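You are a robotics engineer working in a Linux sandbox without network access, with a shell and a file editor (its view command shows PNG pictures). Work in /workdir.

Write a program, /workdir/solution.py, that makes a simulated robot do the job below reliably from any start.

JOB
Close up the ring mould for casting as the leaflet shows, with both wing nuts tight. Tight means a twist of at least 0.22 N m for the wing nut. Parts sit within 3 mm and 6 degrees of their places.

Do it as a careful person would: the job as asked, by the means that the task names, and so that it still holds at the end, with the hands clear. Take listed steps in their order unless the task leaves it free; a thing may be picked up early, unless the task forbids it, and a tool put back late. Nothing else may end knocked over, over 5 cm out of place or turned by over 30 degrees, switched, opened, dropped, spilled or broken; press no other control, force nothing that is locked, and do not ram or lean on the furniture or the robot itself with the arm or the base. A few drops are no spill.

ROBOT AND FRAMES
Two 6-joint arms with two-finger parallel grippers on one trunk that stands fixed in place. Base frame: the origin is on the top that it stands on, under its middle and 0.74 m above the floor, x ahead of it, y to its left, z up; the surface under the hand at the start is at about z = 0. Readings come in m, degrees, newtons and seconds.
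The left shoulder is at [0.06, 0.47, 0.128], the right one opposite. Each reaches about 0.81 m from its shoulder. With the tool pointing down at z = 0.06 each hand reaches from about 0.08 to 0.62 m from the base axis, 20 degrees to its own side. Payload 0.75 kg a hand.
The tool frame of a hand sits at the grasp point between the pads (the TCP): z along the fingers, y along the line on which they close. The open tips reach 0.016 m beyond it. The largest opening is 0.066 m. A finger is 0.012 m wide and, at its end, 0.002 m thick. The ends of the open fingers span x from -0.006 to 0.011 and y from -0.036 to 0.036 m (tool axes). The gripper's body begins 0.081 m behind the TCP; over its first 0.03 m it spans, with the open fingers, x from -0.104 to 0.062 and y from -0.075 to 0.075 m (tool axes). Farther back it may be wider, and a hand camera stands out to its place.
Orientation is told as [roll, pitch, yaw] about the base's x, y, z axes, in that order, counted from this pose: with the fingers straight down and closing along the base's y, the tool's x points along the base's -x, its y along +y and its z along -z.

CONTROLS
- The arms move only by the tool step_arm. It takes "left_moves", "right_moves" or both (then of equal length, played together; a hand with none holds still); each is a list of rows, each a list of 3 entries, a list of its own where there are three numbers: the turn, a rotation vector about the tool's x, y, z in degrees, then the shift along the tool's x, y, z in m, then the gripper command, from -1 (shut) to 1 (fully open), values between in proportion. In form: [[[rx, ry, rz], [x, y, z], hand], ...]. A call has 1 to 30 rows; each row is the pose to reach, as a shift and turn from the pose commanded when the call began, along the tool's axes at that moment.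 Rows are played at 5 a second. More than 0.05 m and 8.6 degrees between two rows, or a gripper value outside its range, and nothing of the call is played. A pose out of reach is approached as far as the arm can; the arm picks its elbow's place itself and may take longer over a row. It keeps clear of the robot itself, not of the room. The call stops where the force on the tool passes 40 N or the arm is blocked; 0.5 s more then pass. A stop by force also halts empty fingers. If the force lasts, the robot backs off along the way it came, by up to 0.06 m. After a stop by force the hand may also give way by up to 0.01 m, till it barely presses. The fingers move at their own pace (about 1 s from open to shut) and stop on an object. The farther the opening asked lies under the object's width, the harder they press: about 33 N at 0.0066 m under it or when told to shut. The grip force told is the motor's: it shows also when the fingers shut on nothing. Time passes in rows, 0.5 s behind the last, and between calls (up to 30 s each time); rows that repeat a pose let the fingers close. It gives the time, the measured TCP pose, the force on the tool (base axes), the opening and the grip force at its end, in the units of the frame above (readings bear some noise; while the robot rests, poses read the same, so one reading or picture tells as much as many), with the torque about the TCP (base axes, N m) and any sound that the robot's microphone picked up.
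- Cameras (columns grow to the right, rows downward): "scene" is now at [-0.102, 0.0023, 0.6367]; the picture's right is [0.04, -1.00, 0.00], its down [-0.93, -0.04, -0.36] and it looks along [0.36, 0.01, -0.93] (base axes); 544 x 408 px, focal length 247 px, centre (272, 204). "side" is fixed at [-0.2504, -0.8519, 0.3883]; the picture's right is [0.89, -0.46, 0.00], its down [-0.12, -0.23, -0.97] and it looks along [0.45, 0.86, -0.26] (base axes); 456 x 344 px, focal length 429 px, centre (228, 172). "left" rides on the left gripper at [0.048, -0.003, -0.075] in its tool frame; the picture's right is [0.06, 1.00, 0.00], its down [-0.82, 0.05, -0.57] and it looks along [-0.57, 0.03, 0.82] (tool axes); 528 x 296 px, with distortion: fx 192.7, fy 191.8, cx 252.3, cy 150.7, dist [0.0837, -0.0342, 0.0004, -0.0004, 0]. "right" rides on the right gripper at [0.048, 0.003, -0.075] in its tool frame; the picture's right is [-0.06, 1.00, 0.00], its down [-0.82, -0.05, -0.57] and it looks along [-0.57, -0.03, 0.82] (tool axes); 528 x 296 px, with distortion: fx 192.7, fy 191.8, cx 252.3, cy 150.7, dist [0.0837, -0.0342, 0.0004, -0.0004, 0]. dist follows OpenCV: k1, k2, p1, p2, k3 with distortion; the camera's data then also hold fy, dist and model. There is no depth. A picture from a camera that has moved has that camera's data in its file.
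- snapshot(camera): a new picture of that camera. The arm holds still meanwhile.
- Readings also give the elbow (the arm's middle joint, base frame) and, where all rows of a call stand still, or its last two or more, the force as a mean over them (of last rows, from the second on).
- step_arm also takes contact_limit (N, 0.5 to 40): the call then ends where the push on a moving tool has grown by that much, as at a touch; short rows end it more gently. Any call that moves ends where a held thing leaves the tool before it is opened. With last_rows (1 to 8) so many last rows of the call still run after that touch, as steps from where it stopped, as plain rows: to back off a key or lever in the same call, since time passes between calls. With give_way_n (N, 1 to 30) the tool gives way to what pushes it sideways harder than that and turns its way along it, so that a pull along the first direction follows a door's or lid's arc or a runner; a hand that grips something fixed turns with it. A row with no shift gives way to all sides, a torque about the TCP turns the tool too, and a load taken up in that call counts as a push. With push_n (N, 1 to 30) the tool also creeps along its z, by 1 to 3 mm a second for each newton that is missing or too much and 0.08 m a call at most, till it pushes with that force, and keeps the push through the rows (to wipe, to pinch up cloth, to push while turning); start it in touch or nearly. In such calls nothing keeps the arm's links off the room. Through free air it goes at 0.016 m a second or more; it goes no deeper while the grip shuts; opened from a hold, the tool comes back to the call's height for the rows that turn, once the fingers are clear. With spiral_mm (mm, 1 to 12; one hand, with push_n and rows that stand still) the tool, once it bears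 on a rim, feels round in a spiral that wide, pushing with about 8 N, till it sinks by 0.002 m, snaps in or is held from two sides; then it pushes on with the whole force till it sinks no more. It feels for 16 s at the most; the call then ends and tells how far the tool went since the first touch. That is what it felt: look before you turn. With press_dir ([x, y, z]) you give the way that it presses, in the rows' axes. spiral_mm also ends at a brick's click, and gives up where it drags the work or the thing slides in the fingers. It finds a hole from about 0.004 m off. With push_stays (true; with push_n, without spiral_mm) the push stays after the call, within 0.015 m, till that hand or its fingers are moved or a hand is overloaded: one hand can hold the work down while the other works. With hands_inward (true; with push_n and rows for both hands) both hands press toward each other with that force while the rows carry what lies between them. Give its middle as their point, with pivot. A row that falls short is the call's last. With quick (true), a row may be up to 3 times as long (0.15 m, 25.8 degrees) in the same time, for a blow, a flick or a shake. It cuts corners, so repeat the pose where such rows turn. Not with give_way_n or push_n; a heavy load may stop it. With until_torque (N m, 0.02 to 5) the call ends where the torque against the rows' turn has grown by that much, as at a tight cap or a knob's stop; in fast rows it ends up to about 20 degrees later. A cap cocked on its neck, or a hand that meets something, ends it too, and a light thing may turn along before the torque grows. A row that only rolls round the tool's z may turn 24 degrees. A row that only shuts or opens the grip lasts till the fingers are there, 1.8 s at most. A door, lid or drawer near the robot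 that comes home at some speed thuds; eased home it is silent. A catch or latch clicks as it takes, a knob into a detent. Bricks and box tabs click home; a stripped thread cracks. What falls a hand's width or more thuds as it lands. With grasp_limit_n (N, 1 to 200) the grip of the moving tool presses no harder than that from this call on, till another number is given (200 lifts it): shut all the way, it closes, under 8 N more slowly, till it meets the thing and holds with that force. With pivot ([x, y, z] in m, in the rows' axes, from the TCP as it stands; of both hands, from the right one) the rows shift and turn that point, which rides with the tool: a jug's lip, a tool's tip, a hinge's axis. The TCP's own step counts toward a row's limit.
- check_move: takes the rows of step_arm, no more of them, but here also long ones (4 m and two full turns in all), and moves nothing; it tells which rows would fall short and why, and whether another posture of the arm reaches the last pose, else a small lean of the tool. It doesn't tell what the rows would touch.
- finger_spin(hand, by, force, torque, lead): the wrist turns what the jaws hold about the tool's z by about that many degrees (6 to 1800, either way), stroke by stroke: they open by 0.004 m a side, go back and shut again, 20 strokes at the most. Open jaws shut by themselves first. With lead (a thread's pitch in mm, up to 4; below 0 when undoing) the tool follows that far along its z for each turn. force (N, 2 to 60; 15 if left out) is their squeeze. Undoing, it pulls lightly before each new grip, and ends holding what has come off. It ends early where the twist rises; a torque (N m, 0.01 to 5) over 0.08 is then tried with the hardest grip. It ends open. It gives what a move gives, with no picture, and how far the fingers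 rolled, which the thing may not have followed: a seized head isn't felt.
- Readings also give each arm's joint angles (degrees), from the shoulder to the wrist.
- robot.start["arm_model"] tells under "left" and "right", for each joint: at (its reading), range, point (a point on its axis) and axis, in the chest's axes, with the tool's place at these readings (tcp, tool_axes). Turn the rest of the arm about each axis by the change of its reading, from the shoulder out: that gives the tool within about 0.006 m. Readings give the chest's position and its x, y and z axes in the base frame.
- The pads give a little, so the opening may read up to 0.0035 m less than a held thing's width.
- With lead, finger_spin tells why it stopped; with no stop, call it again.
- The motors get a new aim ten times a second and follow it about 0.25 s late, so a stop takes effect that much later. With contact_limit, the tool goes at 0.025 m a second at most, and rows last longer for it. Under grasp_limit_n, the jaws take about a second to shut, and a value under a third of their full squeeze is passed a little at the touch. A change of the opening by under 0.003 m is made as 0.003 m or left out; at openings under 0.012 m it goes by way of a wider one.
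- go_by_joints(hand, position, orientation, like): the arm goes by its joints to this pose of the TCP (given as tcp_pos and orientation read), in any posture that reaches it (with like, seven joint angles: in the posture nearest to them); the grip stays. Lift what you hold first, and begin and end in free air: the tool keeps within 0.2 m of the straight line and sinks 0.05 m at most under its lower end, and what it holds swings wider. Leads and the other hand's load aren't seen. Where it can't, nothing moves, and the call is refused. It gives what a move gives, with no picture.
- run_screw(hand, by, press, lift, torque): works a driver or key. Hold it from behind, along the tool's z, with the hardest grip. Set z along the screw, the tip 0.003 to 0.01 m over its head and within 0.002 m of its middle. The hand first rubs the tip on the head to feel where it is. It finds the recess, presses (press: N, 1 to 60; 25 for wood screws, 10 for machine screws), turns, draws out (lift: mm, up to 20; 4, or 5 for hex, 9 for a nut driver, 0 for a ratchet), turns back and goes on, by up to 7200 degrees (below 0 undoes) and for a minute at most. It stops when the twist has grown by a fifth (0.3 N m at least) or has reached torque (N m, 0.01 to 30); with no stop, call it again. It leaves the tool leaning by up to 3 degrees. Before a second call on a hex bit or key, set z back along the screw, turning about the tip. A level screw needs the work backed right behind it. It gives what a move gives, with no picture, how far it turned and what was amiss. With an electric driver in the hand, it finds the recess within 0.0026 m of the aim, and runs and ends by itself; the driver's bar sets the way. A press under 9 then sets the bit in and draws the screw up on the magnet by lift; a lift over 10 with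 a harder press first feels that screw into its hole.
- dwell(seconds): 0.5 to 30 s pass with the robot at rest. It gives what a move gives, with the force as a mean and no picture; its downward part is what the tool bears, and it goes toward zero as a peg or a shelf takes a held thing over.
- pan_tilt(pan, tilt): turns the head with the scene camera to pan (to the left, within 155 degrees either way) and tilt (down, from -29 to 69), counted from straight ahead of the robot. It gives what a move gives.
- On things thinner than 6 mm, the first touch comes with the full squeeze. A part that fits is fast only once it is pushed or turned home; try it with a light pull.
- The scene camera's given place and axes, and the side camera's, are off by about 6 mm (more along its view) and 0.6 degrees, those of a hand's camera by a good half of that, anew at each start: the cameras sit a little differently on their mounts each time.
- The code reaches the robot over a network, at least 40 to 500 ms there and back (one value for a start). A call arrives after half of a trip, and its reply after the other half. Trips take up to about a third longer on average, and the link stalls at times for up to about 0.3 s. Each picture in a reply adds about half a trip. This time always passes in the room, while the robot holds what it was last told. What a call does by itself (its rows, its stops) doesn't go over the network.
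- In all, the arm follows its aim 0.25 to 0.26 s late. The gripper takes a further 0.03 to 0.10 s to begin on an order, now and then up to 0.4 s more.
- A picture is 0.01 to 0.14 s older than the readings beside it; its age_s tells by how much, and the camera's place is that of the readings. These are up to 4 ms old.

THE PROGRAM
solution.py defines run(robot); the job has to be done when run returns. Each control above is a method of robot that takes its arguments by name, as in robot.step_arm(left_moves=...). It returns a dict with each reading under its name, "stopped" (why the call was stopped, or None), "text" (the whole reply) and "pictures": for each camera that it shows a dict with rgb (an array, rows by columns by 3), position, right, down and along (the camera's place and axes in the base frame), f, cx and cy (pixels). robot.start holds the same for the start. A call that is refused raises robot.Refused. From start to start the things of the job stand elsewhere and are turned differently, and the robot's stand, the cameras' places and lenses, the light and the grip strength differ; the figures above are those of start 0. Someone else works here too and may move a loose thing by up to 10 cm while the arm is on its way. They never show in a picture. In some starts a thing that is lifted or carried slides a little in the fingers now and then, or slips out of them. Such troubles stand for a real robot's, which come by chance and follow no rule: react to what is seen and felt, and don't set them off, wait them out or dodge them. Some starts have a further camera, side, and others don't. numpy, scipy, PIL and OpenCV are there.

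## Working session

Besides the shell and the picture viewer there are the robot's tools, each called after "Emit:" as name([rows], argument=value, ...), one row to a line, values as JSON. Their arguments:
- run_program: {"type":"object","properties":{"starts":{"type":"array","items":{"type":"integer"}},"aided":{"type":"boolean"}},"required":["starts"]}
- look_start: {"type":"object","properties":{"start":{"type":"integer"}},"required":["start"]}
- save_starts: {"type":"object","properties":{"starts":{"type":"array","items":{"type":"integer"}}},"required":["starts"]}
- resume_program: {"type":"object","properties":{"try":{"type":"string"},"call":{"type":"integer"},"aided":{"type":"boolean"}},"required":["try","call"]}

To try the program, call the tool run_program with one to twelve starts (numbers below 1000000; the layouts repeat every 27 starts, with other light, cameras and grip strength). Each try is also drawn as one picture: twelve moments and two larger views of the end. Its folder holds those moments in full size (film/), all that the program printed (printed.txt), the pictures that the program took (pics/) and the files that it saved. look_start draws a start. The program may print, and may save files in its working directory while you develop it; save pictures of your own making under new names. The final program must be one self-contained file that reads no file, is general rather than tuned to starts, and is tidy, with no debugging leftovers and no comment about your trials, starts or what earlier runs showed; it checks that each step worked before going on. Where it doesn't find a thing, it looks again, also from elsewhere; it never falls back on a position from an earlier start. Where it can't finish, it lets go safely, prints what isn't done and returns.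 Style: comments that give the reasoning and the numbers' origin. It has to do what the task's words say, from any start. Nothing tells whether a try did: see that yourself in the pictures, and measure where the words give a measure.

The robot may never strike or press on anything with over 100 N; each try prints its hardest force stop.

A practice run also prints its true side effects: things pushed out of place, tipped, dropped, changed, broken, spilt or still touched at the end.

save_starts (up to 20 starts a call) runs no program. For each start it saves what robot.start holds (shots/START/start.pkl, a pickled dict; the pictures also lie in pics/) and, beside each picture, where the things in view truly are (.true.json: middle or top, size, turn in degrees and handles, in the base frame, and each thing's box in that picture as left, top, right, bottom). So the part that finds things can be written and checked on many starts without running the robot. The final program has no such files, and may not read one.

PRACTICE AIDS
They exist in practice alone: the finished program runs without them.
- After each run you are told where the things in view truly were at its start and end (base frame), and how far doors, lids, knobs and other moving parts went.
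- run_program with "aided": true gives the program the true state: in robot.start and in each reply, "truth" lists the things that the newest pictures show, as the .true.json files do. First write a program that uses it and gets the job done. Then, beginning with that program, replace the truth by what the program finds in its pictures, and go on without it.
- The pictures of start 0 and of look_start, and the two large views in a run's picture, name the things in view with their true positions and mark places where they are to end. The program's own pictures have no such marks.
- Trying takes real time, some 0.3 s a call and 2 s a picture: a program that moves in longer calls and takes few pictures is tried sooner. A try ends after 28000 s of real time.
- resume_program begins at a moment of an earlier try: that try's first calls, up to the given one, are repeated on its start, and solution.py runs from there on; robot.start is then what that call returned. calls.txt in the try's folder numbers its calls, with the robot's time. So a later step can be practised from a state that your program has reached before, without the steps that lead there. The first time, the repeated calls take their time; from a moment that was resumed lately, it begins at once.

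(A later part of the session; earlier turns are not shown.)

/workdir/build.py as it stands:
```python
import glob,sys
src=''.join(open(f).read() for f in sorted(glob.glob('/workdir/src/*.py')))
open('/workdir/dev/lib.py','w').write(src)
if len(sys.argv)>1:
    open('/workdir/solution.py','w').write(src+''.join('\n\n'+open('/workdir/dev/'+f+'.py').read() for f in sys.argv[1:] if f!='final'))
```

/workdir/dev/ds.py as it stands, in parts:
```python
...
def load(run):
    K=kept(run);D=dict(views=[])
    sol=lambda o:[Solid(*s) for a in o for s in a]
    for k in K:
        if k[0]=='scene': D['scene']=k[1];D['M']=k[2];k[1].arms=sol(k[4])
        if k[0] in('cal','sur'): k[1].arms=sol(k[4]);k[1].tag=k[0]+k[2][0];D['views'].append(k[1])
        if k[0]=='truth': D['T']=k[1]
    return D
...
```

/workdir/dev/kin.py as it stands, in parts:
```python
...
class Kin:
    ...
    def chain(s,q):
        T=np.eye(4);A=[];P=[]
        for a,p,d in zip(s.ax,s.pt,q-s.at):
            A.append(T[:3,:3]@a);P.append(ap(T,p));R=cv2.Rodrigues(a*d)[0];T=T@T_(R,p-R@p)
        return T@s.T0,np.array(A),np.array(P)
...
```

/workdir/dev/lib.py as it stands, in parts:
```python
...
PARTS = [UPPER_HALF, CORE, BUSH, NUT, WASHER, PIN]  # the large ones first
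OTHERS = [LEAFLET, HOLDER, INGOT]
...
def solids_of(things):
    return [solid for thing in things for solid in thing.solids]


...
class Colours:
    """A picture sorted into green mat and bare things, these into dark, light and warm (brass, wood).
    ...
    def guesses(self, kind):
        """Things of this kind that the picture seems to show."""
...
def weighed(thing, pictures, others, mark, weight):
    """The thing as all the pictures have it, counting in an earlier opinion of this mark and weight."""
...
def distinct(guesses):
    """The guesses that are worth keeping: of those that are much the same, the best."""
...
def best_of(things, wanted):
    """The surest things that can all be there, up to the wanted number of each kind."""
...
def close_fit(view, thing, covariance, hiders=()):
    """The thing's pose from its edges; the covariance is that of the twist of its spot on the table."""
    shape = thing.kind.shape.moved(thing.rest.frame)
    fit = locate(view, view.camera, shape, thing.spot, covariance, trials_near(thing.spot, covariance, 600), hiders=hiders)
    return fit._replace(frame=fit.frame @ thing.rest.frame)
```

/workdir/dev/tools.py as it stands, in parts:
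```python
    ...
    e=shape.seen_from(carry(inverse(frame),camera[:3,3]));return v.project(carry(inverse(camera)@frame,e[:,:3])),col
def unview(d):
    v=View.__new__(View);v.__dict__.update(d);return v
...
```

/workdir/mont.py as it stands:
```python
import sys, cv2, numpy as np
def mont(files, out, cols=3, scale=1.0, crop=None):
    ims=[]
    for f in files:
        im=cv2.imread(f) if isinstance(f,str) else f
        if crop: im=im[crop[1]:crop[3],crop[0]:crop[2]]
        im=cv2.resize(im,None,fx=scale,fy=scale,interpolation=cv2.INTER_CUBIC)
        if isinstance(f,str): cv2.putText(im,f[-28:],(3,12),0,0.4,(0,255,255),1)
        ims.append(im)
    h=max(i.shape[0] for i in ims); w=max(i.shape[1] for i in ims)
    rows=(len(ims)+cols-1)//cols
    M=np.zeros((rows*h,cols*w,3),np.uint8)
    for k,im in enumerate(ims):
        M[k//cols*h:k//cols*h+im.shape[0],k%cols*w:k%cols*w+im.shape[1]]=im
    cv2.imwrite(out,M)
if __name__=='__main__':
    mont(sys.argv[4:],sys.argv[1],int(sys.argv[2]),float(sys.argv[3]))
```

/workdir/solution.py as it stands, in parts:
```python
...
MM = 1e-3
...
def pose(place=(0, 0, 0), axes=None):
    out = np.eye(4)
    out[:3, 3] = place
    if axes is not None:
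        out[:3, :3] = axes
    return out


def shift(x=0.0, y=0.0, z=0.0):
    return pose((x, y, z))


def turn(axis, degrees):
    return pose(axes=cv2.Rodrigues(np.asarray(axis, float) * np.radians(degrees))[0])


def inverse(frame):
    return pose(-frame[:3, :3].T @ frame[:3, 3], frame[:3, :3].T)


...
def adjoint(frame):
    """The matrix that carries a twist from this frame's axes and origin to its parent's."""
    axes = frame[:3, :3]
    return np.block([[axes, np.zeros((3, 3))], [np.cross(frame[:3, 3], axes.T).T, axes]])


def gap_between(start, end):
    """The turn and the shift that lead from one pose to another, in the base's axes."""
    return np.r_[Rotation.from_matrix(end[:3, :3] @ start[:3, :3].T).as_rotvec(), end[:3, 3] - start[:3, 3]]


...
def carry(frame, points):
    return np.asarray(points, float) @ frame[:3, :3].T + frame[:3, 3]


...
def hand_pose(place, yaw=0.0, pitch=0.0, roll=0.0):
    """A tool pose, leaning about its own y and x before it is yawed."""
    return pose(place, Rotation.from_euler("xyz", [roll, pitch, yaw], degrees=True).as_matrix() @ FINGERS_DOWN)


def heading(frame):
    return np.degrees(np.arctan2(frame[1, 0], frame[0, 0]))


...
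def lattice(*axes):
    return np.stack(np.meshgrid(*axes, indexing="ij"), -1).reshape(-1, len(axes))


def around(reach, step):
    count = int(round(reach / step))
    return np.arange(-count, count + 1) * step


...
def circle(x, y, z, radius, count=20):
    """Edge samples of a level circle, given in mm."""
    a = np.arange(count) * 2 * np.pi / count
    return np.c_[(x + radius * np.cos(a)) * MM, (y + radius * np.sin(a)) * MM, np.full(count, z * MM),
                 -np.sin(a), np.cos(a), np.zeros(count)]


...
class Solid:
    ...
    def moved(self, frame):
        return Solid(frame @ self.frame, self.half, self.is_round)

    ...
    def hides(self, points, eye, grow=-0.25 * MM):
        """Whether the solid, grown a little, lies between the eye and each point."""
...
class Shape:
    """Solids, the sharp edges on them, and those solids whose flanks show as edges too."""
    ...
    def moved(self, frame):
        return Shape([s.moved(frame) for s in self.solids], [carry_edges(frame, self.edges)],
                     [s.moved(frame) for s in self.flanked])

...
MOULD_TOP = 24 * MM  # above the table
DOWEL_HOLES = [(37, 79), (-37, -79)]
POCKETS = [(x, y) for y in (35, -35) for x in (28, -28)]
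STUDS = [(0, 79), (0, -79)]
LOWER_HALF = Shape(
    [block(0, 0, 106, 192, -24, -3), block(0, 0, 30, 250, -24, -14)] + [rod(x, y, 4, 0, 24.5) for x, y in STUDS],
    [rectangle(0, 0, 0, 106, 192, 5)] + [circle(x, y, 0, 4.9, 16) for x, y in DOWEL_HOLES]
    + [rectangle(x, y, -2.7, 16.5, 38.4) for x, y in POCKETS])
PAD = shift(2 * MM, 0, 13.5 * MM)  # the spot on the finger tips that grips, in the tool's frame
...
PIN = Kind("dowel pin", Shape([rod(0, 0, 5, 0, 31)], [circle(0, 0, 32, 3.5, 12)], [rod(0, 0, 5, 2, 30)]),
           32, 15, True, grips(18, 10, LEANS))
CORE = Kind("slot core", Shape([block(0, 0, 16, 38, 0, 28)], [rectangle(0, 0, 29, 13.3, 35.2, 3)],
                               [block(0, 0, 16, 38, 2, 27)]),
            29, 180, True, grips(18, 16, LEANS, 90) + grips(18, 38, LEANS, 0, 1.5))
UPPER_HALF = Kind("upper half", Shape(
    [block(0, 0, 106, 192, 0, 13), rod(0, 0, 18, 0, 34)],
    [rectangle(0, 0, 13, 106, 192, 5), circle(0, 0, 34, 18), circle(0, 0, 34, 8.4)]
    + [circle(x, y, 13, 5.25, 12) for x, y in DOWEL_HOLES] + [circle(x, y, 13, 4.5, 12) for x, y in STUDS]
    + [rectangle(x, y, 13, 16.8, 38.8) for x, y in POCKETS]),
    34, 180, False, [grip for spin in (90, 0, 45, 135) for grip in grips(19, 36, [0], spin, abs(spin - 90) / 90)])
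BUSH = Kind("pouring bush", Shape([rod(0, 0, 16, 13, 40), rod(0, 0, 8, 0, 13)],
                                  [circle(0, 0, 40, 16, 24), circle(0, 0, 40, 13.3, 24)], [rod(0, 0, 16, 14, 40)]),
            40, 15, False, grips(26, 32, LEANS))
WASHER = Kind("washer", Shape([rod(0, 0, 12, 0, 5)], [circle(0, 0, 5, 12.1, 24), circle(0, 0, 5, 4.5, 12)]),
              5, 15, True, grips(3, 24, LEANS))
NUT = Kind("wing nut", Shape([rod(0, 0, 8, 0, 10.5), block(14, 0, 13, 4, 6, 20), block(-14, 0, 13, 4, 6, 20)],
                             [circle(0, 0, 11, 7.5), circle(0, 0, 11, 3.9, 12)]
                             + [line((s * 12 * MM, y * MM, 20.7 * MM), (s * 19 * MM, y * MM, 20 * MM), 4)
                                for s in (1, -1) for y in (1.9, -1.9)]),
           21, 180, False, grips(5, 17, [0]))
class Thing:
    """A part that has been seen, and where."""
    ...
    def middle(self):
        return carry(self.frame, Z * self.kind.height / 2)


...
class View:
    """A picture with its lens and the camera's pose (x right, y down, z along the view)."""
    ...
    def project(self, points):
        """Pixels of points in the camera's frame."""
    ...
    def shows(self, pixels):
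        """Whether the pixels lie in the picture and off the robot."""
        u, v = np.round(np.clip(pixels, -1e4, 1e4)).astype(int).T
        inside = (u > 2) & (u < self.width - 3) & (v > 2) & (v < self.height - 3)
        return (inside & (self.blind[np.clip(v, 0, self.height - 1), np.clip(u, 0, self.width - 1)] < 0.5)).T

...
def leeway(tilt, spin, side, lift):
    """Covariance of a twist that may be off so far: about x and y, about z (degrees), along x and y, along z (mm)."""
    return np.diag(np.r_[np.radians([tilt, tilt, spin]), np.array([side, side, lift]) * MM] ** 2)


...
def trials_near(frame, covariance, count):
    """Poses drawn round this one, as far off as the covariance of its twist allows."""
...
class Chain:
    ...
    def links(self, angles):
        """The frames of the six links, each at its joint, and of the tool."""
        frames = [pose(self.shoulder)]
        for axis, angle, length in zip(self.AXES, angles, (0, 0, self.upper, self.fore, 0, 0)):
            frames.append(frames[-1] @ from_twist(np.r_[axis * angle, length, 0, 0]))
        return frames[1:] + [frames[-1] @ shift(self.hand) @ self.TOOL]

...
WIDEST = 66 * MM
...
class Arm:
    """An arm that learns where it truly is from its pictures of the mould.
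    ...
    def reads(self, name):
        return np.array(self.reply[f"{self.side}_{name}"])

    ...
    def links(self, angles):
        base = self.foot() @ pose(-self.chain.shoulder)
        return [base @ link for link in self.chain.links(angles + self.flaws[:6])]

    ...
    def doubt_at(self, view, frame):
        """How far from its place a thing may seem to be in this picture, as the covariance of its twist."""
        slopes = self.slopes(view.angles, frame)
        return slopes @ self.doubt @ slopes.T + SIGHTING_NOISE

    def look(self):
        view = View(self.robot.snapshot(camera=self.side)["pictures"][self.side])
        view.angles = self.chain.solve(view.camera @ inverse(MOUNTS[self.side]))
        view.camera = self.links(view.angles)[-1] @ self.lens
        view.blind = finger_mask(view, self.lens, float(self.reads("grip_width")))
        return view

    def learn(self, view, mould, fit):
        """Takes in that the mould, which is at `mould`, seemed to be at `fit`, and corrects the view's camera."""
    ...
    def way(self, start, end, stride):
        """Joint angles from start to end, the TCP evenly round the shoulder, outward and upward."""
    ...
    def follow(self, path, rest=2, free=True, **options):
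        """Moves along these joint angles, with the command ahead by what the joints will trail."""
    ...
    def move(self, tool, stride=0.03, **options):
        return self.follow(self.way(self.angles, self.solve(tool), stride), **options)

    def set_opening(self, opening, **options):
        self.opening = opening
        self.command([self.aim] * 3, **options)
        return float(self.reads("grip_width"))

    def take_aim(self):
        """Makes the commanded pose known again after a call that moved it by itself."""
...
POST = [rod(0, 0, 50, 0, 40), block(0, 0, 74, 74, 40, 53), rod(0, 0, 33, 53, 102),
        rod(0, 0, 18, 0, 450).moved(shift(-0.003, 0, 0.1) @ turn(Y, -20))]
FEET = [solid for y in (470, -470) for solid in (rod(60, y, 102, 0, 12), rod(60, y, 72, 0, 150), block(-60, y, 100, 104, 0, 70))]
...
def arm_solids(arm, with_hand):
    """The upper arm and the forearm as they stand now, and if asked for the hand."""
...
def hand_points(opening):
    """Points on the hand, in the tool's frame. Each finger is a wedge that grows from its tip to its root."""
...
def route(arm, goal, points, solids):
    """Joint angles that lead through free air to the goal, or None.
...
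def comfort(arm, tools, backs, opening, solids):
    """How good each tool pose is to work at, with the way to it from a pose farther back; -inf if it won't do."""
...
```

```bash
cd /workdir && cat > src/70_bench.py <<'E'


# ---------------------------------------------------------------- the bench


class Hitch(Exception):
    """Something didn't work as planned."""


GROUND = lattice(np.arange(-0.08, 0.5, 0.025), np.arange(-0.55, 0.58, 0.025), [0.015])  # where a part may lie
POST_FOOT = Shape(POST, [circle(0, 0, z, 50, 40) for z in (0, 40)])
SURE = 0.7  # the mark of a part that needs no second look


def shown_ground(view, camera, hiders):
    """How well (0 to 0.9) the view's lens would show a part at each place of GROUND from this pose."""
    points = carry(inverse(camera), GROUND)
    worth = np.clip((0.42 - norm(points, axis=1)) / 0.14, 0, 0.9) * (points[:, 2] > 0.05)
    for step in (X, Y, -X, -Y):
        worth *= view.shows(view.project(points + 0.018 * step))
    shown = np.flatnonzero(worth)
    for solid in hiders:
        worth[shown[solid.hides(GROUND[shown], camera[:3, 3], 5 * MM)]] = 0
    return worth


def near(place, reach):
    """For each place of GROUND a weight that falls off with the distance from this place."""
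    return np.exp(-0.5 * (norm(GROUND[:, :2] - place[:2], axis=1) / reach) ** 2)


class Bench:
    """What is known of the table, and the moves and looks that keep it known. One arm works at a time."""

    def __init__(self, robot):
        self.robot = robot
        self.arms = [Arm(robot, side) for side in ("right", "left")]
        self.mould = None
        self.others, self.loose, self.fitted = [], [], []
        self.held = None  # a thing whose pose is in the frame of the working tool
        self.pictures, self.guesses, self.earlier = [], [], []
        self.vantages = []

    # ---- moving

    def fixtures(self):
        lower_half = [] if self.mould is None else LOWER_HALF.moved(self.mould).solids
        return POST + FEET + lower_half + solids_of(self.others + self.fitted)

    def obstacles(self, but=None):
        return self.fixtures() + solids_of([thing for thing in self.loose if thing is not but])

    def travel(self, arm, goal, load=None):
        points = hand_points(max(arm.opening, float(arm.reads("grip_width"))))
        if load:
            points = np.vstack([points, carry(load.frame, load.kind.skin)])
        path = route(arm, goal, points, self.obstacles())
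        if path is None:
            raise Hitch(f"the {arm.side} arm has no free way")
        if arm.follow(path):
            arm.take_aim()
            raise Hitch(f"the {arm.side} arm was stopped on its way")
        # The robot shortens a row that it finds too tight, and counts the next call from there.
        if norm(arm.tool[:3, 3] - goal[:3, 3]) > 6 * MM:
            arm.take_aim()
            arm.move(goal)

    def park(self, arm):
        goal = hand_pose(arm.chain.shoulder * [1, 1, 0] + [0.2, 0, 0.25])
        if norm(arm.tool[:3, 3] - goal[:3, 3]) > 0.03:
            self.travel(arm, goal)

    def go(self, arm, goal):
        for other in self.arms:
            if other is not arm:
                self.park(other)
        self.travel(arm, goal, self.held)

    # ---- getting ready

    def get_ready(self):
        for arm in self.arms:
            # Nothing is known of the table yet, so the hand is drawn toward its shoulder before it swings.
            arm.take_aim()
            foot = arm.chain.shoulder * [1, 1, 0]
            out = arm.tool[:3, 3] * [1, 1, 0] - foot
            arm.move(hand_pose(foot + 0.22 * out / norm(out) + 0.25 * Z, np.degrees(np.arctan2(out[1], out[0]))), rest=0)
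            self.park(arm)
        if not any(self.overview(pan) for pan in (0, 20, -20)):
            raise Hitch("the mould's lower half wasn't found")
        for arm in self.arms:
            self.calibrate(arm)

    def overview(self, pan):
        """Finds the lower half and the other large things in a picture from the head."""
        self.robot.pan_tilt(pan=pan, tilt=69)
        view = View(self.robot.snapshot(camera="scene")["pictures"]["scene"])
        # The camera's given pose is off by a centimetre on the table; the foot of its own post shows by how much.
        trials = [shift(x, y) for x, y in lattice(around(0.03, 0.002), around(0.03, 0.002))]
        post = locate(view, view.camera, POST_FOOT, np.eye(4), leeway(0.01, 0.01, 10, 0.1), trials, spread=1)
        if post.share > 0.45:
            view.camera = inverse(post.frame) @ view.camera
        # The lower half is bolted down square to the robot, where both arms reach it.
        ahead = shift(0.18, 0, MOULD_TOP)
        trials = [shift(x, y) @ ahead @ turn(Z, yaw) for x, y, yaw in lattice(*[around(0.1, 0.004)] * 2, around(3, 3))]
        fit = locate(view, view.camera, LOWER_HALF, ahead, leeway(0.01, 2, 50, 0.1), trials, spread=1)
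        if fit.share < 0.4:
            return False
        self.mould, self.others = fit.frame, []
        colours = Colours(view, self.fixtures() + [s for arm in self.arms for s in arm_solids(arm, True)], fine=1.0)
        kinds = OTHERS + [UPPER_HALF]
        things = best_of([thing for kind in kinds for thing in colours.guesses(kind)], {kind: kind.count for kind in kinds})
        for thing in things:
            thing.frame = close_fit(view, thing, leeway(0.01, 3, 8, 0.1)).frame
        self.others = [thing for thing in things if thing.kind in OTHERS]
        self.loose = self.earlier = [thing for thing in things if thing.kind in PARTS]
        return True

    def calibrate(self, arm):
        """Lets the arm see the mould from postures that tell its joints' errors apart."""
        side, views = np.sign(arm.chain.shoulder[1]), []
        for x, y, z, yaw, pitch in ((40, 200, 120, -90, -15), (40, 30, 130, -20, 10), (20, 0, 100, 70, 0), (0, 50, 80, -90, 0),
                                    (0, 100, 110, -45, 0), (30, -20, 100, 20, -10)):
            if len(arm.sightings) < 4:
                self.go(arm, hand_pose(self.mould[:3, 3] + np.array([x, y * side, z]) * MM, yaw * side, pitch))
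                views.append(self.sight_mould(arm))
        if len(arm.sightings) < 3:
            raise Hitch(f"the {arm.side} hand's camera doesn't make out the mould")
        for view in views:
            view.camera = arm.links(view.angles)[-1] @ arm.lens
            self.take_in(arm, view)
        tools = np.array([hand_pose((x, y, 0.17), yaw)
                          for x, y, yaw in lattice(np.arange(0, 0.37, 0.06), around(0.54, 0.06), range(0, 360, 45))])
        solids = self.fixtures()
        usable = comfort(arm, tools, tools, WIDEST, solids) > -2.6
        usable &= norm(tools[:, :2, 3] - arm.chain.shoulder[:2], axis=1) > 0.18
        self.vantages += [(arm, tool, shown_ground(views[0], tool @ arm.lens, solids)) for tool in tools[usable]]

    # ---- looking

    def sight_mould(self, arm):
        """Takes a picture, and corrects the arm's idea of its place by where the mould shows in it."""
        view = arm.look()
        halves = sum((thing.kind.shape for thing in self.fitted if thing.kind is UPPER_HALF), LOWER_HALF)
        hiders = solids_of([thing for thing in self.fitted if thing.kind is not UPPER_HALF])
        if self.held:
            hiders += [solid.moved(arm.tool) for solid in self.held.solids]
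        doubt, is_new = arm.doubt_at(view, self.mould), len(arm.sightings) < 2
        trials = trials_near(self.mould, 2 * doubt, 5000 if is_new else 500)
        fit = locate(view, view.camera, halves, self.mould, doubt, trials, spread=3 if is_new else 2, hiders=hiders)
        if fit.share > 0.5:
            arm.learn(view, self.mould, fit)
        return view

    def wanted(self):
        """How many of each part ought to lie on the table."""
        return {kind: kind.count - sum(thing.kind is kind for thing in self.fitted) for kind in PARTS}

    def look_afresh(self):
        """Forgets the pictures, since things may have been moved. What they showed still counts a little."""
        self.pictures, self.guesses, self.earlier = [], [], self.loose

    def take_in(self, arm, view):
        """Brings the list of loose parts up to date with a hand's picture."""
        robot = [solid for other in self.arms for solid in arm_solids(other, other is not arm)]
        colours, wanted = Colours(view, self.fixtures() + robot), self.wanted()
        self.pictures.append(colours)
        fresh = [thing for kind in PARTS if wanted[kind] for thing in colours.guesses(kind)]
        self.guesses = distinct([weighed(thing, self.pictures, self.loose, 0.3, 0.25) for thing in self.guesses + fresh])
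        known = [weighed(thing, self.pictures, self.loose, thing.mark, 0.5) for thing in self.earlier]
        self.loose = best_of(self.guesses + known, wanted)

    def survey(self, place):
        """Looks over the table till all the parts are accounted for, first of all round this place."""
        need = 0.05 + near(place, 0.15)
        for colours in self.pictures:
            need *= 1 - 0.7 * shown_ground(colours.view, colours.view.camera, self.fixtures())
        for _ in range(16):
            if sum(thing.mark > SURE for thing in self.loose) == sum(self.wanted().values()):
                return
            unsure = sum(near(thing.middle, 0.02) for thing in self.loose if thing.mark <= SURE)
            # A vantage near a hand counts a little more, which saves ways.
            arm, tool, worth = max(self.vantages, key=lambda v: v[2] @ (need * (1 + 10 * unsure))
                                   / (1 + norm(v[1][:3, 3] - v[0].tool[:3, 3])))
            need *= 1 - worth
            arm.opening = WIDEST
            self.go(arm, tool)
            self.take_in(arm, arm.look())
E
cat > src/80_job.py <<'E'


# ---------------------------------------------------------------- the job


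class Seat(NamedTuple):
    frame: np.ndarray  # of the part when it is home
    depth: float  # how far above that it meets the seat's rim


class Plan(NamedTuple):
    mark: float
    arm: Arm
    grip: Grip
    opening: float
    thing: Thing
    like: np.ndarray  # which of the thing's like poses the grip is counted in
    seat: Seat


# The leaflet's order. For each part: its places on the mould, and the heights of its foot above the
# lower half's top face at the seat's rim and when it is home (mm).
STEPS = [(PIN, DOWEL_HOLES, 0, -12), (CORE, POCKETS, -2.7, -12), (UPPER_HALF, [(0, 0)], 24.5, 0),
         (BUSH, [(0, 0)], 34, 21), (WASHER, STUDS, 24.5, 13), (NUT, STUDS, 24.5, 18)]

BACK = shift(z=-45 * MM)  # from a grip to where the hand looks at it; the tips then clear the tallest part
HOVER = 15 * MM  # a carried part halts so far above its seat's rim


class Job(Bench):
    """Takes the parts to their seats."""

    def __init__(self, robot):
        super().__init__(robot)
        self.last_place = np.zeros(3)

    def open_seats(self, kind, places, rim, home):
        seats = [Seat(self.mould @ shift(x * MM, y * MM, home * MM), (rim - home) * MM) for x, y in places]
        return [seat for seat in seats if not any(thing.kind is kind and norm(thing.frame[:3, 3] - seat.frame[:3, 3]) < 0.01
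                                                  for thing in self.fitted)]

    def do(self, step):
        """One step of the leaflet. After a hitch the part is looked for and tried anew."""
        kind, hitches = step[0], 0
        while self.open_seats(*step):
            try:
                self.survey(self.last_place)
                things = [thing for thing in self.loose if thing.kind is kind]
                if not things:
                    raise Hitch(f"no {kind.name} was found")
                plan = self.plan(things, self.open_seats(*step))
                if plan is None:
                    raise Hitch(f"no hand can take a {kind.name} to its seat")
                self.pick(plan)
                self.put(plan)
            except Hitch:
                hitches += 1
                if hitches > 7 or self.held:
                    raise

    # ---- planning

    def plan(self, things, seats):
        """The arm, the grip, the thing and the seat that leave the most room, or None."""
        kind, best = things[0].kind, None
        spun = [seat._replace(frame=seat.frame @ spin) for seat in seats for spin in kind.spins]
        homes, lifts = np.array([seat.frame for seat in spun]), np.array([shift(z=seat.depth + HOVER) for seat in spun])
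        for grip, arm in itertools.product(kind.grips, self.arms):
            if best and best.mark > -4.5 - grip.cost:  # no pair of poses is more comfortable than that
                break
            tools = shift(z=2 * MM) @ homes @ grip.tool
            puts = comfort(arm, tools, lifts @ tools, grip.width + 8 * MM, self.obstacles())
            if puts.max() == -np.inf:
                continue
            for thing, (play, cost) in itertools.product(things, ((14 * MM, 0), (8 * MM, 2))):
                tools = thing.frame @ kind.likes @ grip.tool
                picks = comfort(arm, tools, tools @ BACK, grip.width + play, self.obstacles(thing))
                mark = picks.max() + puts.max() - grip.cost - cost
                if mark > (best.mark if best else -np.inf):
                    best = Plan(mark, arm, grip, grip.width + play, thing, kind.likes[picks.argmax()], spun[puts.argmax()])
        return best

    # ---- picking up

    def find_again(self, arm, thing):
        """The thing as a close picture shows it, which also shows whether its neighbours are still the same."""
        view = arm.look()
        self.look_afresh()
        self.take_in(arm, view)
        again = [other for other in self.loose if other.rest is thing.rest and norm(other.middle - thing.middle) < 0.01]
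        if again:
            doubt = leeway(0.05, 4 if len(thing.rest.yaws) > 1 else 0.01, 3, 0.3) + arm.doubt_at(view, thing.spot)
            hiders = self.obstacles(again[0])
            fit = close_fit(view, again[0], doubt, hiders)
            if fit.share > 0.4:
                # Of the poses that look the same, the one that the plan was made for.
                again[0].frame = min(fit.frame @ thing.kind.likes, key=lambda f: norm(gap_between(thing.frame, f)[:3]))
                return again[0]
            self.loose.remove(again[0])
        raise Hitch(f"the {thing.kind.name} isn't where it was")

    def pick(self, plan):
        arm, kind = plan.arm, plan.thing.kind
        self.last_place = plan.thing.middle
        arm.opening = plan.opening
        self.go(arm, plan.thing.frame @ plan.like @ plan.grip.tool @ BACK)
        thing = self.find_again(arm, plan.thing)
        tool = thing.frame @ plan.like @ plan.grip.tool
        if comfort(arm, tool[None], tool[None] @ BACK, plan.opening, self.obstacles(thing))[0] == -np.inf:
            raise Hitch(f"there is no room for the fingers at the {kind.name}")
        for back in (30, 16, 6, 0):
            arm.move(tool @ shift(z=-back * MM), 0.006, rest=1)
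        width = arm.set_opening(0)
        self.loose.remove(thing)
        self.look_afresh()
        # The pads give, so that the opening reads up to 3.5 mm less than the part's width.
        if not -4 * MM < width - plan.grip.width < 2 * MM:
            arm.set_opening(plan.opening)
            arm.move(tool @ BACK, 0.01)
            raise Hitch(f"the fingers missed the {kind.name}")
        # The fingers have pushed the part to their middle.
        hold = inverse(arm.tool) @ thing.frame @ plan.like
        hold[1, 3] -= carry(hold @ plan.grip.tool, PAD[:3, 3])[1]
        self.held = Thing(kind, hold)
        arm.move(shift(z=0.04) @ arm.tool, 0.01)
        self.check_hold(arm)

    def check_hold(self, arm):
        if arm.reads("grip_width") < 3 * MM:
            kind, self.held, self.last_place = self.held.kind, None, arm.tool[:3, 3]
            raise Hitch(f"the {kind.name} slipped out of the fingers")

    def measure_hold(self, arm, view):
        """Corrects the held part's pose in the hand. Between the pads it can only slide and pivot."""
        kind, hold = self.held.kind, self.held.frame
        across = adjoint(inverse(hold) @ PAD)
        fits = []
        for pivot, slide, count in ((1.5, 0.7, 200), (15, 4, 4000)):
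            doubt = across @ np.diag(np.r_[np.radians([0.7, pivot, 0.7]), np.array([slide, 0.3, slide]) * MM] ** 2) @ across.T
            fits.append(locate(view, arm.lens, kind.shape, hold, doubt, trials_near(hold, doubt, count)))
        tight, wide = fits
        self.held.frame = wide.frame if wide.mark > tight.mark + 0.03 else tight.frame

    # ---- putting down

    def above(self, seat, height):
        """The tool's pose that has the held part so high above its seat."""
        return shift(z=height) @ seat.frame @ inverse(self.held.frame)

    def offset(self, arm, seat):
        """From the seat to the held part's foot."""
        return (arm.tool @ self.held.frame)[:3, 3] - seat.frame[:3, 3]

    def line_up(self, arm, seat):
        """Brings the part down to just above the rim. The joints trail the same in steps of the same way."""
        for _ in range(4):
            for height in (9, 5, 2):
                arm.move(self.above(seat, seat.depth + height * MM), 0.004, rest=1)
            if norm(self.offset(arm, seat)[:2]) < 0.6 * MM:
                return
            arm.move(self.above(seat, seat.depth + HOVER), 0.004, rest=1)

    def lower(self, arm, seat):
        """Lets the part sink in small steps, and tells whether it got home.

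        The arm is a spring of about 2 N a mm, and parts slide in the fingers from 10 N on: so the
        command never gets more than 4 mm ahead.
        """
        height = seat.depth + 2 * MM
        while height > -1.5 * MM:
            height = max(height - 2.5 * MM, -1.5 * MM)
            arm.move(self.above(seat, height), 0.002, rest=1, free=False)
            if self.offset(arm, seat)[2] - height > 3 * MM:
                break
        return self.offset(arm, seat)[2] < 2.5 * MM

    def put(self, plan):
        arm, seat, kind = plan.arm, plan.seat, plan.thing.kind
        self.go(arm, self.above(seat, seat.depth + HOVER))
        for _ in range(5):
            self.check_hold(arm)
            self.measure_hold(arm, self.sight_mould(arm))
            self.line_up(arm, seat)
            if self.lower(arm, seat):
                break
            arm.move(self.above(seat, seat.depth + HOVER), 0.004, free=False)
        else:
            raise Hitch(f"the {kind.name} doesn't go into its seat")
        arm.move(arm.tool, rest=1, free=False)
        arm.set_opening(plan.grip.width + 8 * MM)
        self.held = None
        arm.move(arm.tool @ BACK, 0.008)
        self.check_seat(arm, kind, seat)

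    def check_seat(self, arm, kind, seat):
        self.fitted.append(Thing(kind, seat.frame))
        view = self.sight_mould(arm)
        doubt = leeway(1, 1, 0.5, 3)
        hiders = [solid for solid in self.fixtures()[:-len(kind.shape.solids)]]
        return locate(view, view.camera, kind.shape, seat.frame, doubt, trials_near(seat.frame, doubt, 300), hiders=hiders)
E
cat > dev/rec.py <<'E'
import pickle,time,traceback,os
np.set_printoptions(precision=2,suppress=True,linewidth=170)
KINDS={'dowel pin':PIN,'slot core':CORE,'upper mould half':UPPER_HALF,'pouring bush':BUSH,'thick washer':WASHER,'wing nut':NUT}
class Rec:
    """dev: records calls and replies"""
    def __init__(s,robot): s.r=robot;s.start=robot.start;s.Refused=robot.Refused;s.L=[];s.truth=robot.start.get('truth');s.n=0;s.t=0
    def __getattr__(s,n):
        def f(**k):
            try: r=getattr(s.r,n)(**k)
            except s.Refused as e: s.L.append((n,k,str(e)));log('REFUSED',n,e);raise
            s.n+=1;s.t=r.get('t',s.t);s.L.append((n,k,{a:b for a,b in r.items() if a!='pictures'}));s.truth=r.get('truth',s.truth)
            if r.get('stopped'): log('STOPPED',n,r['stopped'])
            for key in r:
                if 'sound' in key or 'heard' in key: log('SOUND',key,r[key])
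            return r
        return f
    def save(s): pickle.dump((dict(s.start),s.L),open('log.pkl','wb'))
LOG=open('log.txt','w');ROBOT=None
def log(*a): print(*a,file=LOG,flush=True)
def dm(t): return np.r_[np.degrees(t[:3]),t[3:]*1e3]
def err(arm,goal): return dm(gap_between(goal,arm.tool))
KEEP=[]
def keep(tag,*a): KEEP.append((tag,)+a)
def slim(x):
    if isinstance(x,View): return x.__dict__|{'_evidence':{},'rgb':x.rgb.astype(np.uint8),'blind':x.blind.astype(np.uint8)}
    return x
def W(job):
    m=job.mould[:3,3];return pose([min((0.146,0.196),key=lambda x:abs(x-m[0])),min((-.05,0,.05),key=lambda x:abs(x-m[1])),MOULD_TOP])@inverse(job.mould)
def tr(job,kind,frame):
    """truth of the nearest such thing: offset of its middle from my estimate (mm), tilt"""
    c=carry(W(job)@frame,Z*kind.height/2)
    T=[t for t in ROBOT.truth or [] if KINDS.get(t['name']) is kind]
    if not T: return 'T-'
    t=min(T,key=lambda t:norm(np.array(t['centre'])-c))
    return 'T%s tilt %s yaw %s'%(np.round((np.array(t['centre'])-c)*1e3,1),t['tilt'],t['yaw'])
def plain(t): return None if t is None else (t.kind.name,t.frame,t.kind.rests.index(t.rest),t.mark)
def unplain(p):
    if p is None: return None
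    k={k.name:k for k in PARTS+OTHERS}[p[0]];return Thing(k,p[1],k.rests[p[2]],p[3])
def state(job):
    return dict(n=ROBOT.n,start=dict(job.robot.start),mould=job.mould,held=plain(job.held),last=job.last_place,
        lists={k:[plain(t) for t in getattr(job,k)] for k in('others','loose','fitted')},
        arms=[{k:(v.copy() if isinstance(v,np.ndarray) else list(v) if isinstance(v,list) else v) for k,v in a.__dict__.items() if k not in('robot','chain','reply')}|{'reply':{k:v for k,v in a.reply.items() if k!='pictures'}} for a in job.arms],
        vantages=[(job.arms.index(a),t,w.astype(np.float16)) for a,t,w in job.vantages])
def checkpoint(job,tag=''):
    log('CHECKPOINT',ROBOT.n,'t',ROBOT.t,tag);os.makedirs('cp',exist_ok=True);pickle.dump(state(job),open('cp/%d.pkl'%ROBOT.n,'wb'))
def restore(robot,path):
    S=pickle.load(open(path,'rb'));robot.start=S['start'];robot.n=S['n'];job=Job(robot);job.mould=S['mould'];job.held=unplain(S['held']);job.last_place=S['last']
    for k,v in S['lists'].items(): setattr(job,k,[unplain(p) for p in v])
    for a,d in zip(job.arms,S['arms']): a.__dict__.update(d)
    job.vantages=[(job.arms[i],t,w.astype(float)) for i,t,w in S['vantages']];job.look_afresh()
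    return job
def hook(cls,name,before=None,after=None):
    f=getattr(cls,name)
    def g(*a,**k):
        b=before(*a,**k) if before else None
        try: r=f(*a,**k)
        except Hitch as e:
            if not getattr(e,'told',0): log('HITCH in',name,':',e,'t',ROBOT.t,'call',ROBOT.n);e.told=1
            raise
        if after: after(r,b,*a,**k)
        return r
    setattr(cls,name,g)
def run(robot):
    global ROBOT
    r=ROBOT=Rec(robot);t0=time.time()
    try: main(r)
    except Exception: log(traceback.format_exc());print(traceback.format_exc()[-400:])
    finally:
        log('END t',r.t,'calls',r.n,'real',round(time.time()-t0),'cpu',round(time.process_time()))
        r.save();pickle.dump([(k[0],)+tuple(slim(x) for x in k[1:]) for k in KEEP],open('keep.pkl','wb'))
E
cat > dev/hooks.py <<'E'
LAST={}
_locate=locate
def locate(view,camera,shape,prior,*a,**k):
    f=_locate(view,camera,shape,prior,*a,**k);LAST.update(view=view,fit=f,prior=prior,camera=camera.copy());LAST.setdefault('all',[]).append(f);return f
def short(t): return '%s%s(%.0f,%.0f)%.2f'%(t.kind.name.split()[-1][:4],'' if t.rest is t.kind.rests[0] else 'L',*t.middle[:2]*1e3,t.mark)
def fitlog(): f=LAST['fit'];return '%s sh %.2f mk %.2f'%(dm(gap_between(LAST['prior'],f.frame)),f.share,f.mark)
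hook(Bench,'overview',after=lambda r,b,j,pan:log('overview',r,j.mould is not None and (j.mould[:3,3]*1e3,heading(j.mould)),[short(t) for t in j.others+j.loose]))
def a_sight(r,b,j,arm): log('  sight',arm.side,fitlog());keep('mould',r,LAST['camera'],LAST['fit'].frame,[plain(t) for t in j.fitted],plain(j.held),arm.lens,ROBOT.truth,j.mould)
hook(Bench,'sight_mould',after=a_sight)
def a_take(r,b,j,arm,view):
    log('  take_in',arm.side,arm.tool[:3,3],'%d/%d'%(len(j.loose),sum(j.wanted().values())),'%.1fs'%(time.process_time()-b),[short(t) for t in j.loose if t.mark<=SURE or (ROBOT.truth and 0)])
    keep('take',view,[plain(t) for t in j.loose],[plain(t) for t in j.fitted+j.others],ROBOT.truth,j.mould,[(s.frame,s.half,s.is_round) for o in j.arms for s in arm_solids(o,o is not arm)])
hook(Bench,'take_in',lambda *a:time.process_time(),a_take)
hook(Bench,'travel')
hook(Bench,'survey',lambda j,*a:ROBOT.n,lambda r,b,j,*a:(b!=ROBOT.n and log('surveyed',[short(t) for t in j.loose]),j.held or checkpoint(j)))
def a_plan(r,b,j,things,seats,*a,**k):
    log('PLAN',things[0].kind.name,r and '%s %.1f cost %.1f open %.0f %s -> %s'%(r.arm.side,r.mark,r.grip.cost,r.opening*1e3,short(r.thing),r.seat.frame[:3,3]*1e3),'%.1fs'%(time.process_time()-b))
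hook(Job,'plan',lambda *a,**k:time.process_time(),a_plan)
def a_again(r,b,j,arm,thing): log('  again',fitlog(),'from plan',dm(gap_between(thing.frame,r.frame)),tr(j,r.kind,r.frame))
hook(Job,'find_again',after=a_again)
hook(Job,'pick',after=lambda r,b,j,p:log('  picked',p.arm.reads('grip_width'),p.arm.reads('gripper_force'),'hold',dm(gap_between(inverse(p.grip.tool),j.held.frame))))
hook(Job,'check_hold')
def a_hold(r,b,j,arm,view,*a):
    log('  hold',dm(gap_between(b,j.held.frame)),['%s %.2f %.2f'%(dm(gap_between(b,f.frame))[[1,3,5]],f.share,f.mark) for f in LAST['all']],arm.reads('grip_width'),tr(j,j.held.kind,arm.tool@j.held.frame))
    keep('held',view,arm.lens,plain(j.held),b,arm.tool,ROBOT.truth,j.mould)
hook(Job,'measure_hold',lambda j,*a:(LAST.update(all=[]),j.held.frame.copy())[1],a_hold)
hook(Job,'line_up',lambda *a:ROBOT.n,lambda r,b,j,arm,seat:log('  lined',ROBOT.n-b,j.offset(arm,seat)*1e3-[0,0,seat.depth*1e3]))
hook(Job,'lower',after=lambda r,b,j,arm,seat,*a:log('  lowered' if r else '  BLOCKED',j.offset(arm,seat)*1e3,arm.reads('contact_force')))
hook(Job,'put')
hook(Job,'check_seat',after=lambda r,b,j,arm,kind,seat:(log('  seat',fitlog(),tr(j,kind,seat.frame),'t',ROBOT.t),keep('seat',LAST['view'],kind.name,seat.frame,LAST['fit'].frame,ROBOT.truth,j.mould)))
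hook(Job,'do')
E
cat > dev/m1.py <<'E'
def main(robot):
    job=Job(robot);job.get_ready();job.last_place=job.mould[:3,3]
    for step in STEPS[:5]: job.do(step)
    checkpoint(job,'before nuts')
E
sed -i 's/^def unview(d):/def unview(d):\n    d=d|{"rgb":d["rgb"].astype(np.float32),"blind":d["blind"].astype(np.float32)}/' dev/tools.py
python3 build.py rec hooks m1 && python3 -c "
import os;os.chdir('/tmp');exec(open('/workdir/solution.py').read())"
```

```text
(no output)
```

Emit:
run_program(starts=[0,1,4], aided=true)

```text
start 0: the program ran to its end; ended at 197 s after 94 calls; force stops 0; side effects: none; picture: runs/015_start0/film.png
truly, at the start (base frame, m): dowel pin middle [-0.013, 0.266, 0.016], turned 22.0 degrees; slot core middle [0.145, 0.204, 0.015], turned -128.0 degrees; slot core middle [0.304, 0.269, 0.015], turned 22.0 degrees; slot core middle [-0.036, 0.091, 0.015], turned -155.0 degrees; slot core middle [0.259, 0.079, 0.015], turned -152.0 degrees; upper mould half middle [0.268, -0.31, 0.017], turned -97.0 degrees; pouring bush middle [0.015, 0.159, 0.02], turned 144.0 degrees; thick washer middle [0.272, 0.017, 0.003], turned -21.0 degrees; thick washer middle [0.234, 0.14, 0.003], turned -63.0 degrees; wing nut middle [0.01, -0.197, 0.011], turned -24.0 degrees; wing nut middle [0.044, -0.07, 0.011], turned 178.0 degrees; mould leaflet middle [0.461, 0.044, 0.133], turned -87.0 degrees; aluminium ingot middle [0.446, 0.47, 0.016], turned -2.0 degrees; aluminium ingot middle [0.451, 0.395, 0.016], turned 3.0 degrees; dowel holder middle [0.206, 0.32, 0.008], turned -90.0 degrees
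truly, at the end (base frame, m): dowel pin middle [0.276, 0.108, 0.005], turned 139.0 degrees; dowel pin middle [-0.013, 0.266, 0.016], turned 22.0 degrees; slot core middle [0.145, 0.204, 0.015], turned -128.0 degrees; slot core middle [0.304, 0.269, 0.015], turned 22.0 degrees; slot core middle [-0.036, 0.091, 0.015], turned -155.0 degrees; slot core middle [0.259, 0.079, 0.015], turned -152.0 degrees; upper mould half middle [0.268, -0.31, 0.017], turned -97.0 degrees; pouring bush middle [0.015, 0.159, 0.02], turned 144.0 degrees; thick washer middle [0.272, 0.017, 0.003], turned -21.0 degrees; thick washer middle [0.234, 0.14, 0.003], turned -63.0 degrees; wing nut middle [0.01, -0.197, 0.011], turned -24.0 degrees; wing nut middle [0.044, -0.07, 0.011], turned 178.0 degrees; mould leaflet middle [0.461, 0.044, 0.133], turned -87.0 degrees; dowel holder middle [0.206, 0.32, 0.008], turned -90.0 degrees; raw d-ring middle [0.253, -0.625, 0.027], turned -90.0 degrees; raw rectangle ring middle [0.21, -0.625, 0.025], turned -90.0 degrees
run
    try: main(r)
         ~~~~^^^
  File "solution.py", line 1592, in main
    for step in STEPS[:5]: job.do(step)
                           ~~~~~~^^^^^^
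  File "solution.py", line 1540, in g
    try: r=f(*a,**k)
           ~^^^^^^^^
  File "solution.py", line 1334, in do
    raise Hitch(f"no hand can take a {kind.name} to its seat")
<run_path>.Hitch: no hand can take a dowel pin to its seat

start 1: the program ran to its end; ended at 252 s after 138 calls; force stops 0; side effects: md dowel1 is still touched; picture: runs/015_start1/film.png
truly, at the start (base frame, m): dowel pin middle [0.11, 0.278, 0.016], turned 148.0 degrees; slot core middle [0.336, 0.17, 0.015], turned -22.0 degrees; slot core middle [0.152, 0.241, 0.015], turned 127.0 degrees; slot core middle [0.065, 0.24, 0.015], turned -68.0 degrees; slot core middle [0.089, 0.178, 0.015], turned 112.0 degrees; upper mould half middle [0.261, -0.293, 0.017], turned 41.0 degrees; pouring bush middle [0.333, 0.277, 0.02], turned 166.0 degrees; thick washer middle [0.046, -0.122, 0.003], turned -30.0 degrees; thick washer middle [0.039, 0.074, 0.003], turned -135.0 degrees; wing nut middle [0.1, 0.001, 0.011], turned 96.0 degrees; wing nut middle [0.211, -0.149, 0.011], turned -166.0 degrees; mould leaflet middle [0.492, 0.058, 0.133], turned -92.0 degrees; aluminium ingot middle [0.496, 0.42, 0.016], turned -2.0 degrees; aluminium ingot middle [0.501, 0.345, 0.016], turned 3.0 degrees; dowel holder middle [0.256, 0.27, 0.008], turned -90.0 degrees
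truly, at the end (base frame, m): dowel pin middle [0.233, 0.079, 0.028], turned -167.0 degrees; dowel pin middle [0.149, -0.084, 0.066], turned 129.0 degrees; slot core middle [0.336, 0.17, 0.015], turned -22.0 degrees; slot core middle [0.152, 0.241, 0.015], turned 127.0 degrees; slot core middle [0.065, 0.24, 0.015], turned -68.0 degrees; slot core middle [0.089, 0.178, 0.015], turned 112.0 degrees; upper mould half middle [0.261, -0.293, 0.017], turned 41.0 degrees; pouring bush middle [0.333, 0.277, 0.02], turned 166.0 degrees; thick washer middle [0.046, -0.122, 0.003], turned -30.0 degrees; thick washer middle [0.039, 0.074, 0.003], turned -135.0 degrees; wing nut middle [0.1, 0.001, 0.011], turned 96.0 degrees; wing nut middle [0.211, -0.149, 0.011], turned -166.0 degrees; raw rectangle ring middle [0.26, -0.675, 0.025], turned -90.0 degrees; raw d-ring middle [0.303, -0.675, 0.027], turned -90.0 degrees; raw slider middle [0.217, -0.675, 0.026], turned -90.0 degrees; raw rectangle ring middle [0.174, -0.675, 0.025], turned -90.0 degrees
^^^^
  File "solution.py", line 1540, in g
    try: r=f(*a,**k)
           ~^^^^^^^^
  File "solution.py", line 1336, in do
    self.put(plan)
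    ~~~~~~~~^^^^^^
  File "solution.py", line 1540, in g
    try: r=f(*a,**k)
           ~^^^^^^^^
  File "solution.py", line 1469, in put
    raise Hitch(f"the {kind.name} doesn't go into its seat")
<run_path>.Hitch: the dowel pin doesn't go into its seat

start 4: the program ran to its end; ended at 335 s after 174 calls; force stops 0; side effects: md dowel0 is still touched; picture: runs/015_start4/film.png
truly, at the start (base frame, m): dowel pin middle [0.232, 0.015, 0.016], turned 140.0 degrees; dowel pin middle [0.302, 0.312, 0.016], turned 30.0 degrees; slot core middle [-0.037, 0.126, 0.015], turned -153.0 degrees; slot core middle [0.133, 0.136, 0.015], turned 39.0 degrees; slot core middle [0.036, 0.309, 0.015], turned 158.0 degrees; slot core middle [0.215, 0.106, 0.015], turned -14.0 degrees; upper mould half middle [0.244, -0.332, 0.017], turned -69.0 degrees; pouring bush middle [0.246, 0.135, 0.016], turned 12.0 degrees; thick washer middle [0.23, 0.051, 0.003], turned -95.0 degrees; thick washer middle [0.049, -0.062, 0.003], turned 104.0 degrees; wing nut middle [-0.001, -0.148, 0.011], turned -176.0 degrees; wing nut middle [0.003, -0.318, 0.011], turned -2.0 degrees; mould leaflet middle [0.45, 0.018, 0.133], turned -89.0 degrees; dowel holder middle [0.224, 0.259, 0.008], turned -84.0 degrees; aluminium ingot middle [0.451, 0.295, 0.016], turned 3.0 degrees; aluminium ingot middle [0.446, 0.37, 0.016], turned -2.0 degrees
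truly, at the end (base frame, m): dowel pin middle [0.125, -0.137, 0.06], turned 157.0 degrees; dowel pin middle [0.179, 0.031, 0.035], turned -176.0 degrees; slot core middle [-0.037, 0.126, 0.015], turned -153.0 degrees; slot core middle [0.133, 0.136, 0.015], turned 39.0 degrees; slot core middle [0.036, 0.309, 0.015], turned 158.0 degrees; slot core middle [0.215, 0.106, 0.015], turned -14.0 degrees; upper mould half middle [0.244, -0.332, 0.017], turned -69.0 degrees; pouring bush middle [0.246, 0.135, 0.016], turned 12.0 degrees; thick washer middle [0.23, 0.051, 0.003], turned -95.0 degrees; thick washer middle [0.049, -0.062, 0.003], turned 104.0 degrees; wing nut middle [-0.001, -0.148, 0.011], turned -176.0 degrees; wing nut middle [0.003, -0.318, 0.011], turned -2.0 degrees; aluminium ingot middle [0.446, 0.37, 0.016], turned -2.0 degrees; dowel holder middle [0.224, 0.259, 0.008], turned -84.0 degrees; aluminium ingot middle [0.451, 0.295, 0.016], turned 3.0 degrees; mould leaflet middle [0.45, 0.018, 0.133], turned -89.0 degrees
^^^^
  File "solution.py", line 1540, in g
    try: r=f(*a,**k)
           ~^^^^^^^^
  File "solution.py", line 1336, in do
    self.put(plan)
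    ~~~~~~~~^^^^^^
  File "solution.py", line 1540, in g
    try: r=f(*a,**k)
           ~^^^^^^^^
  File "solution.py", line 1469, in put
    raise Hitch(f"the {kind.name} doesn't go into its seat")
<run_path>.Hitch: the dowel pin doesn't go into its seat
```

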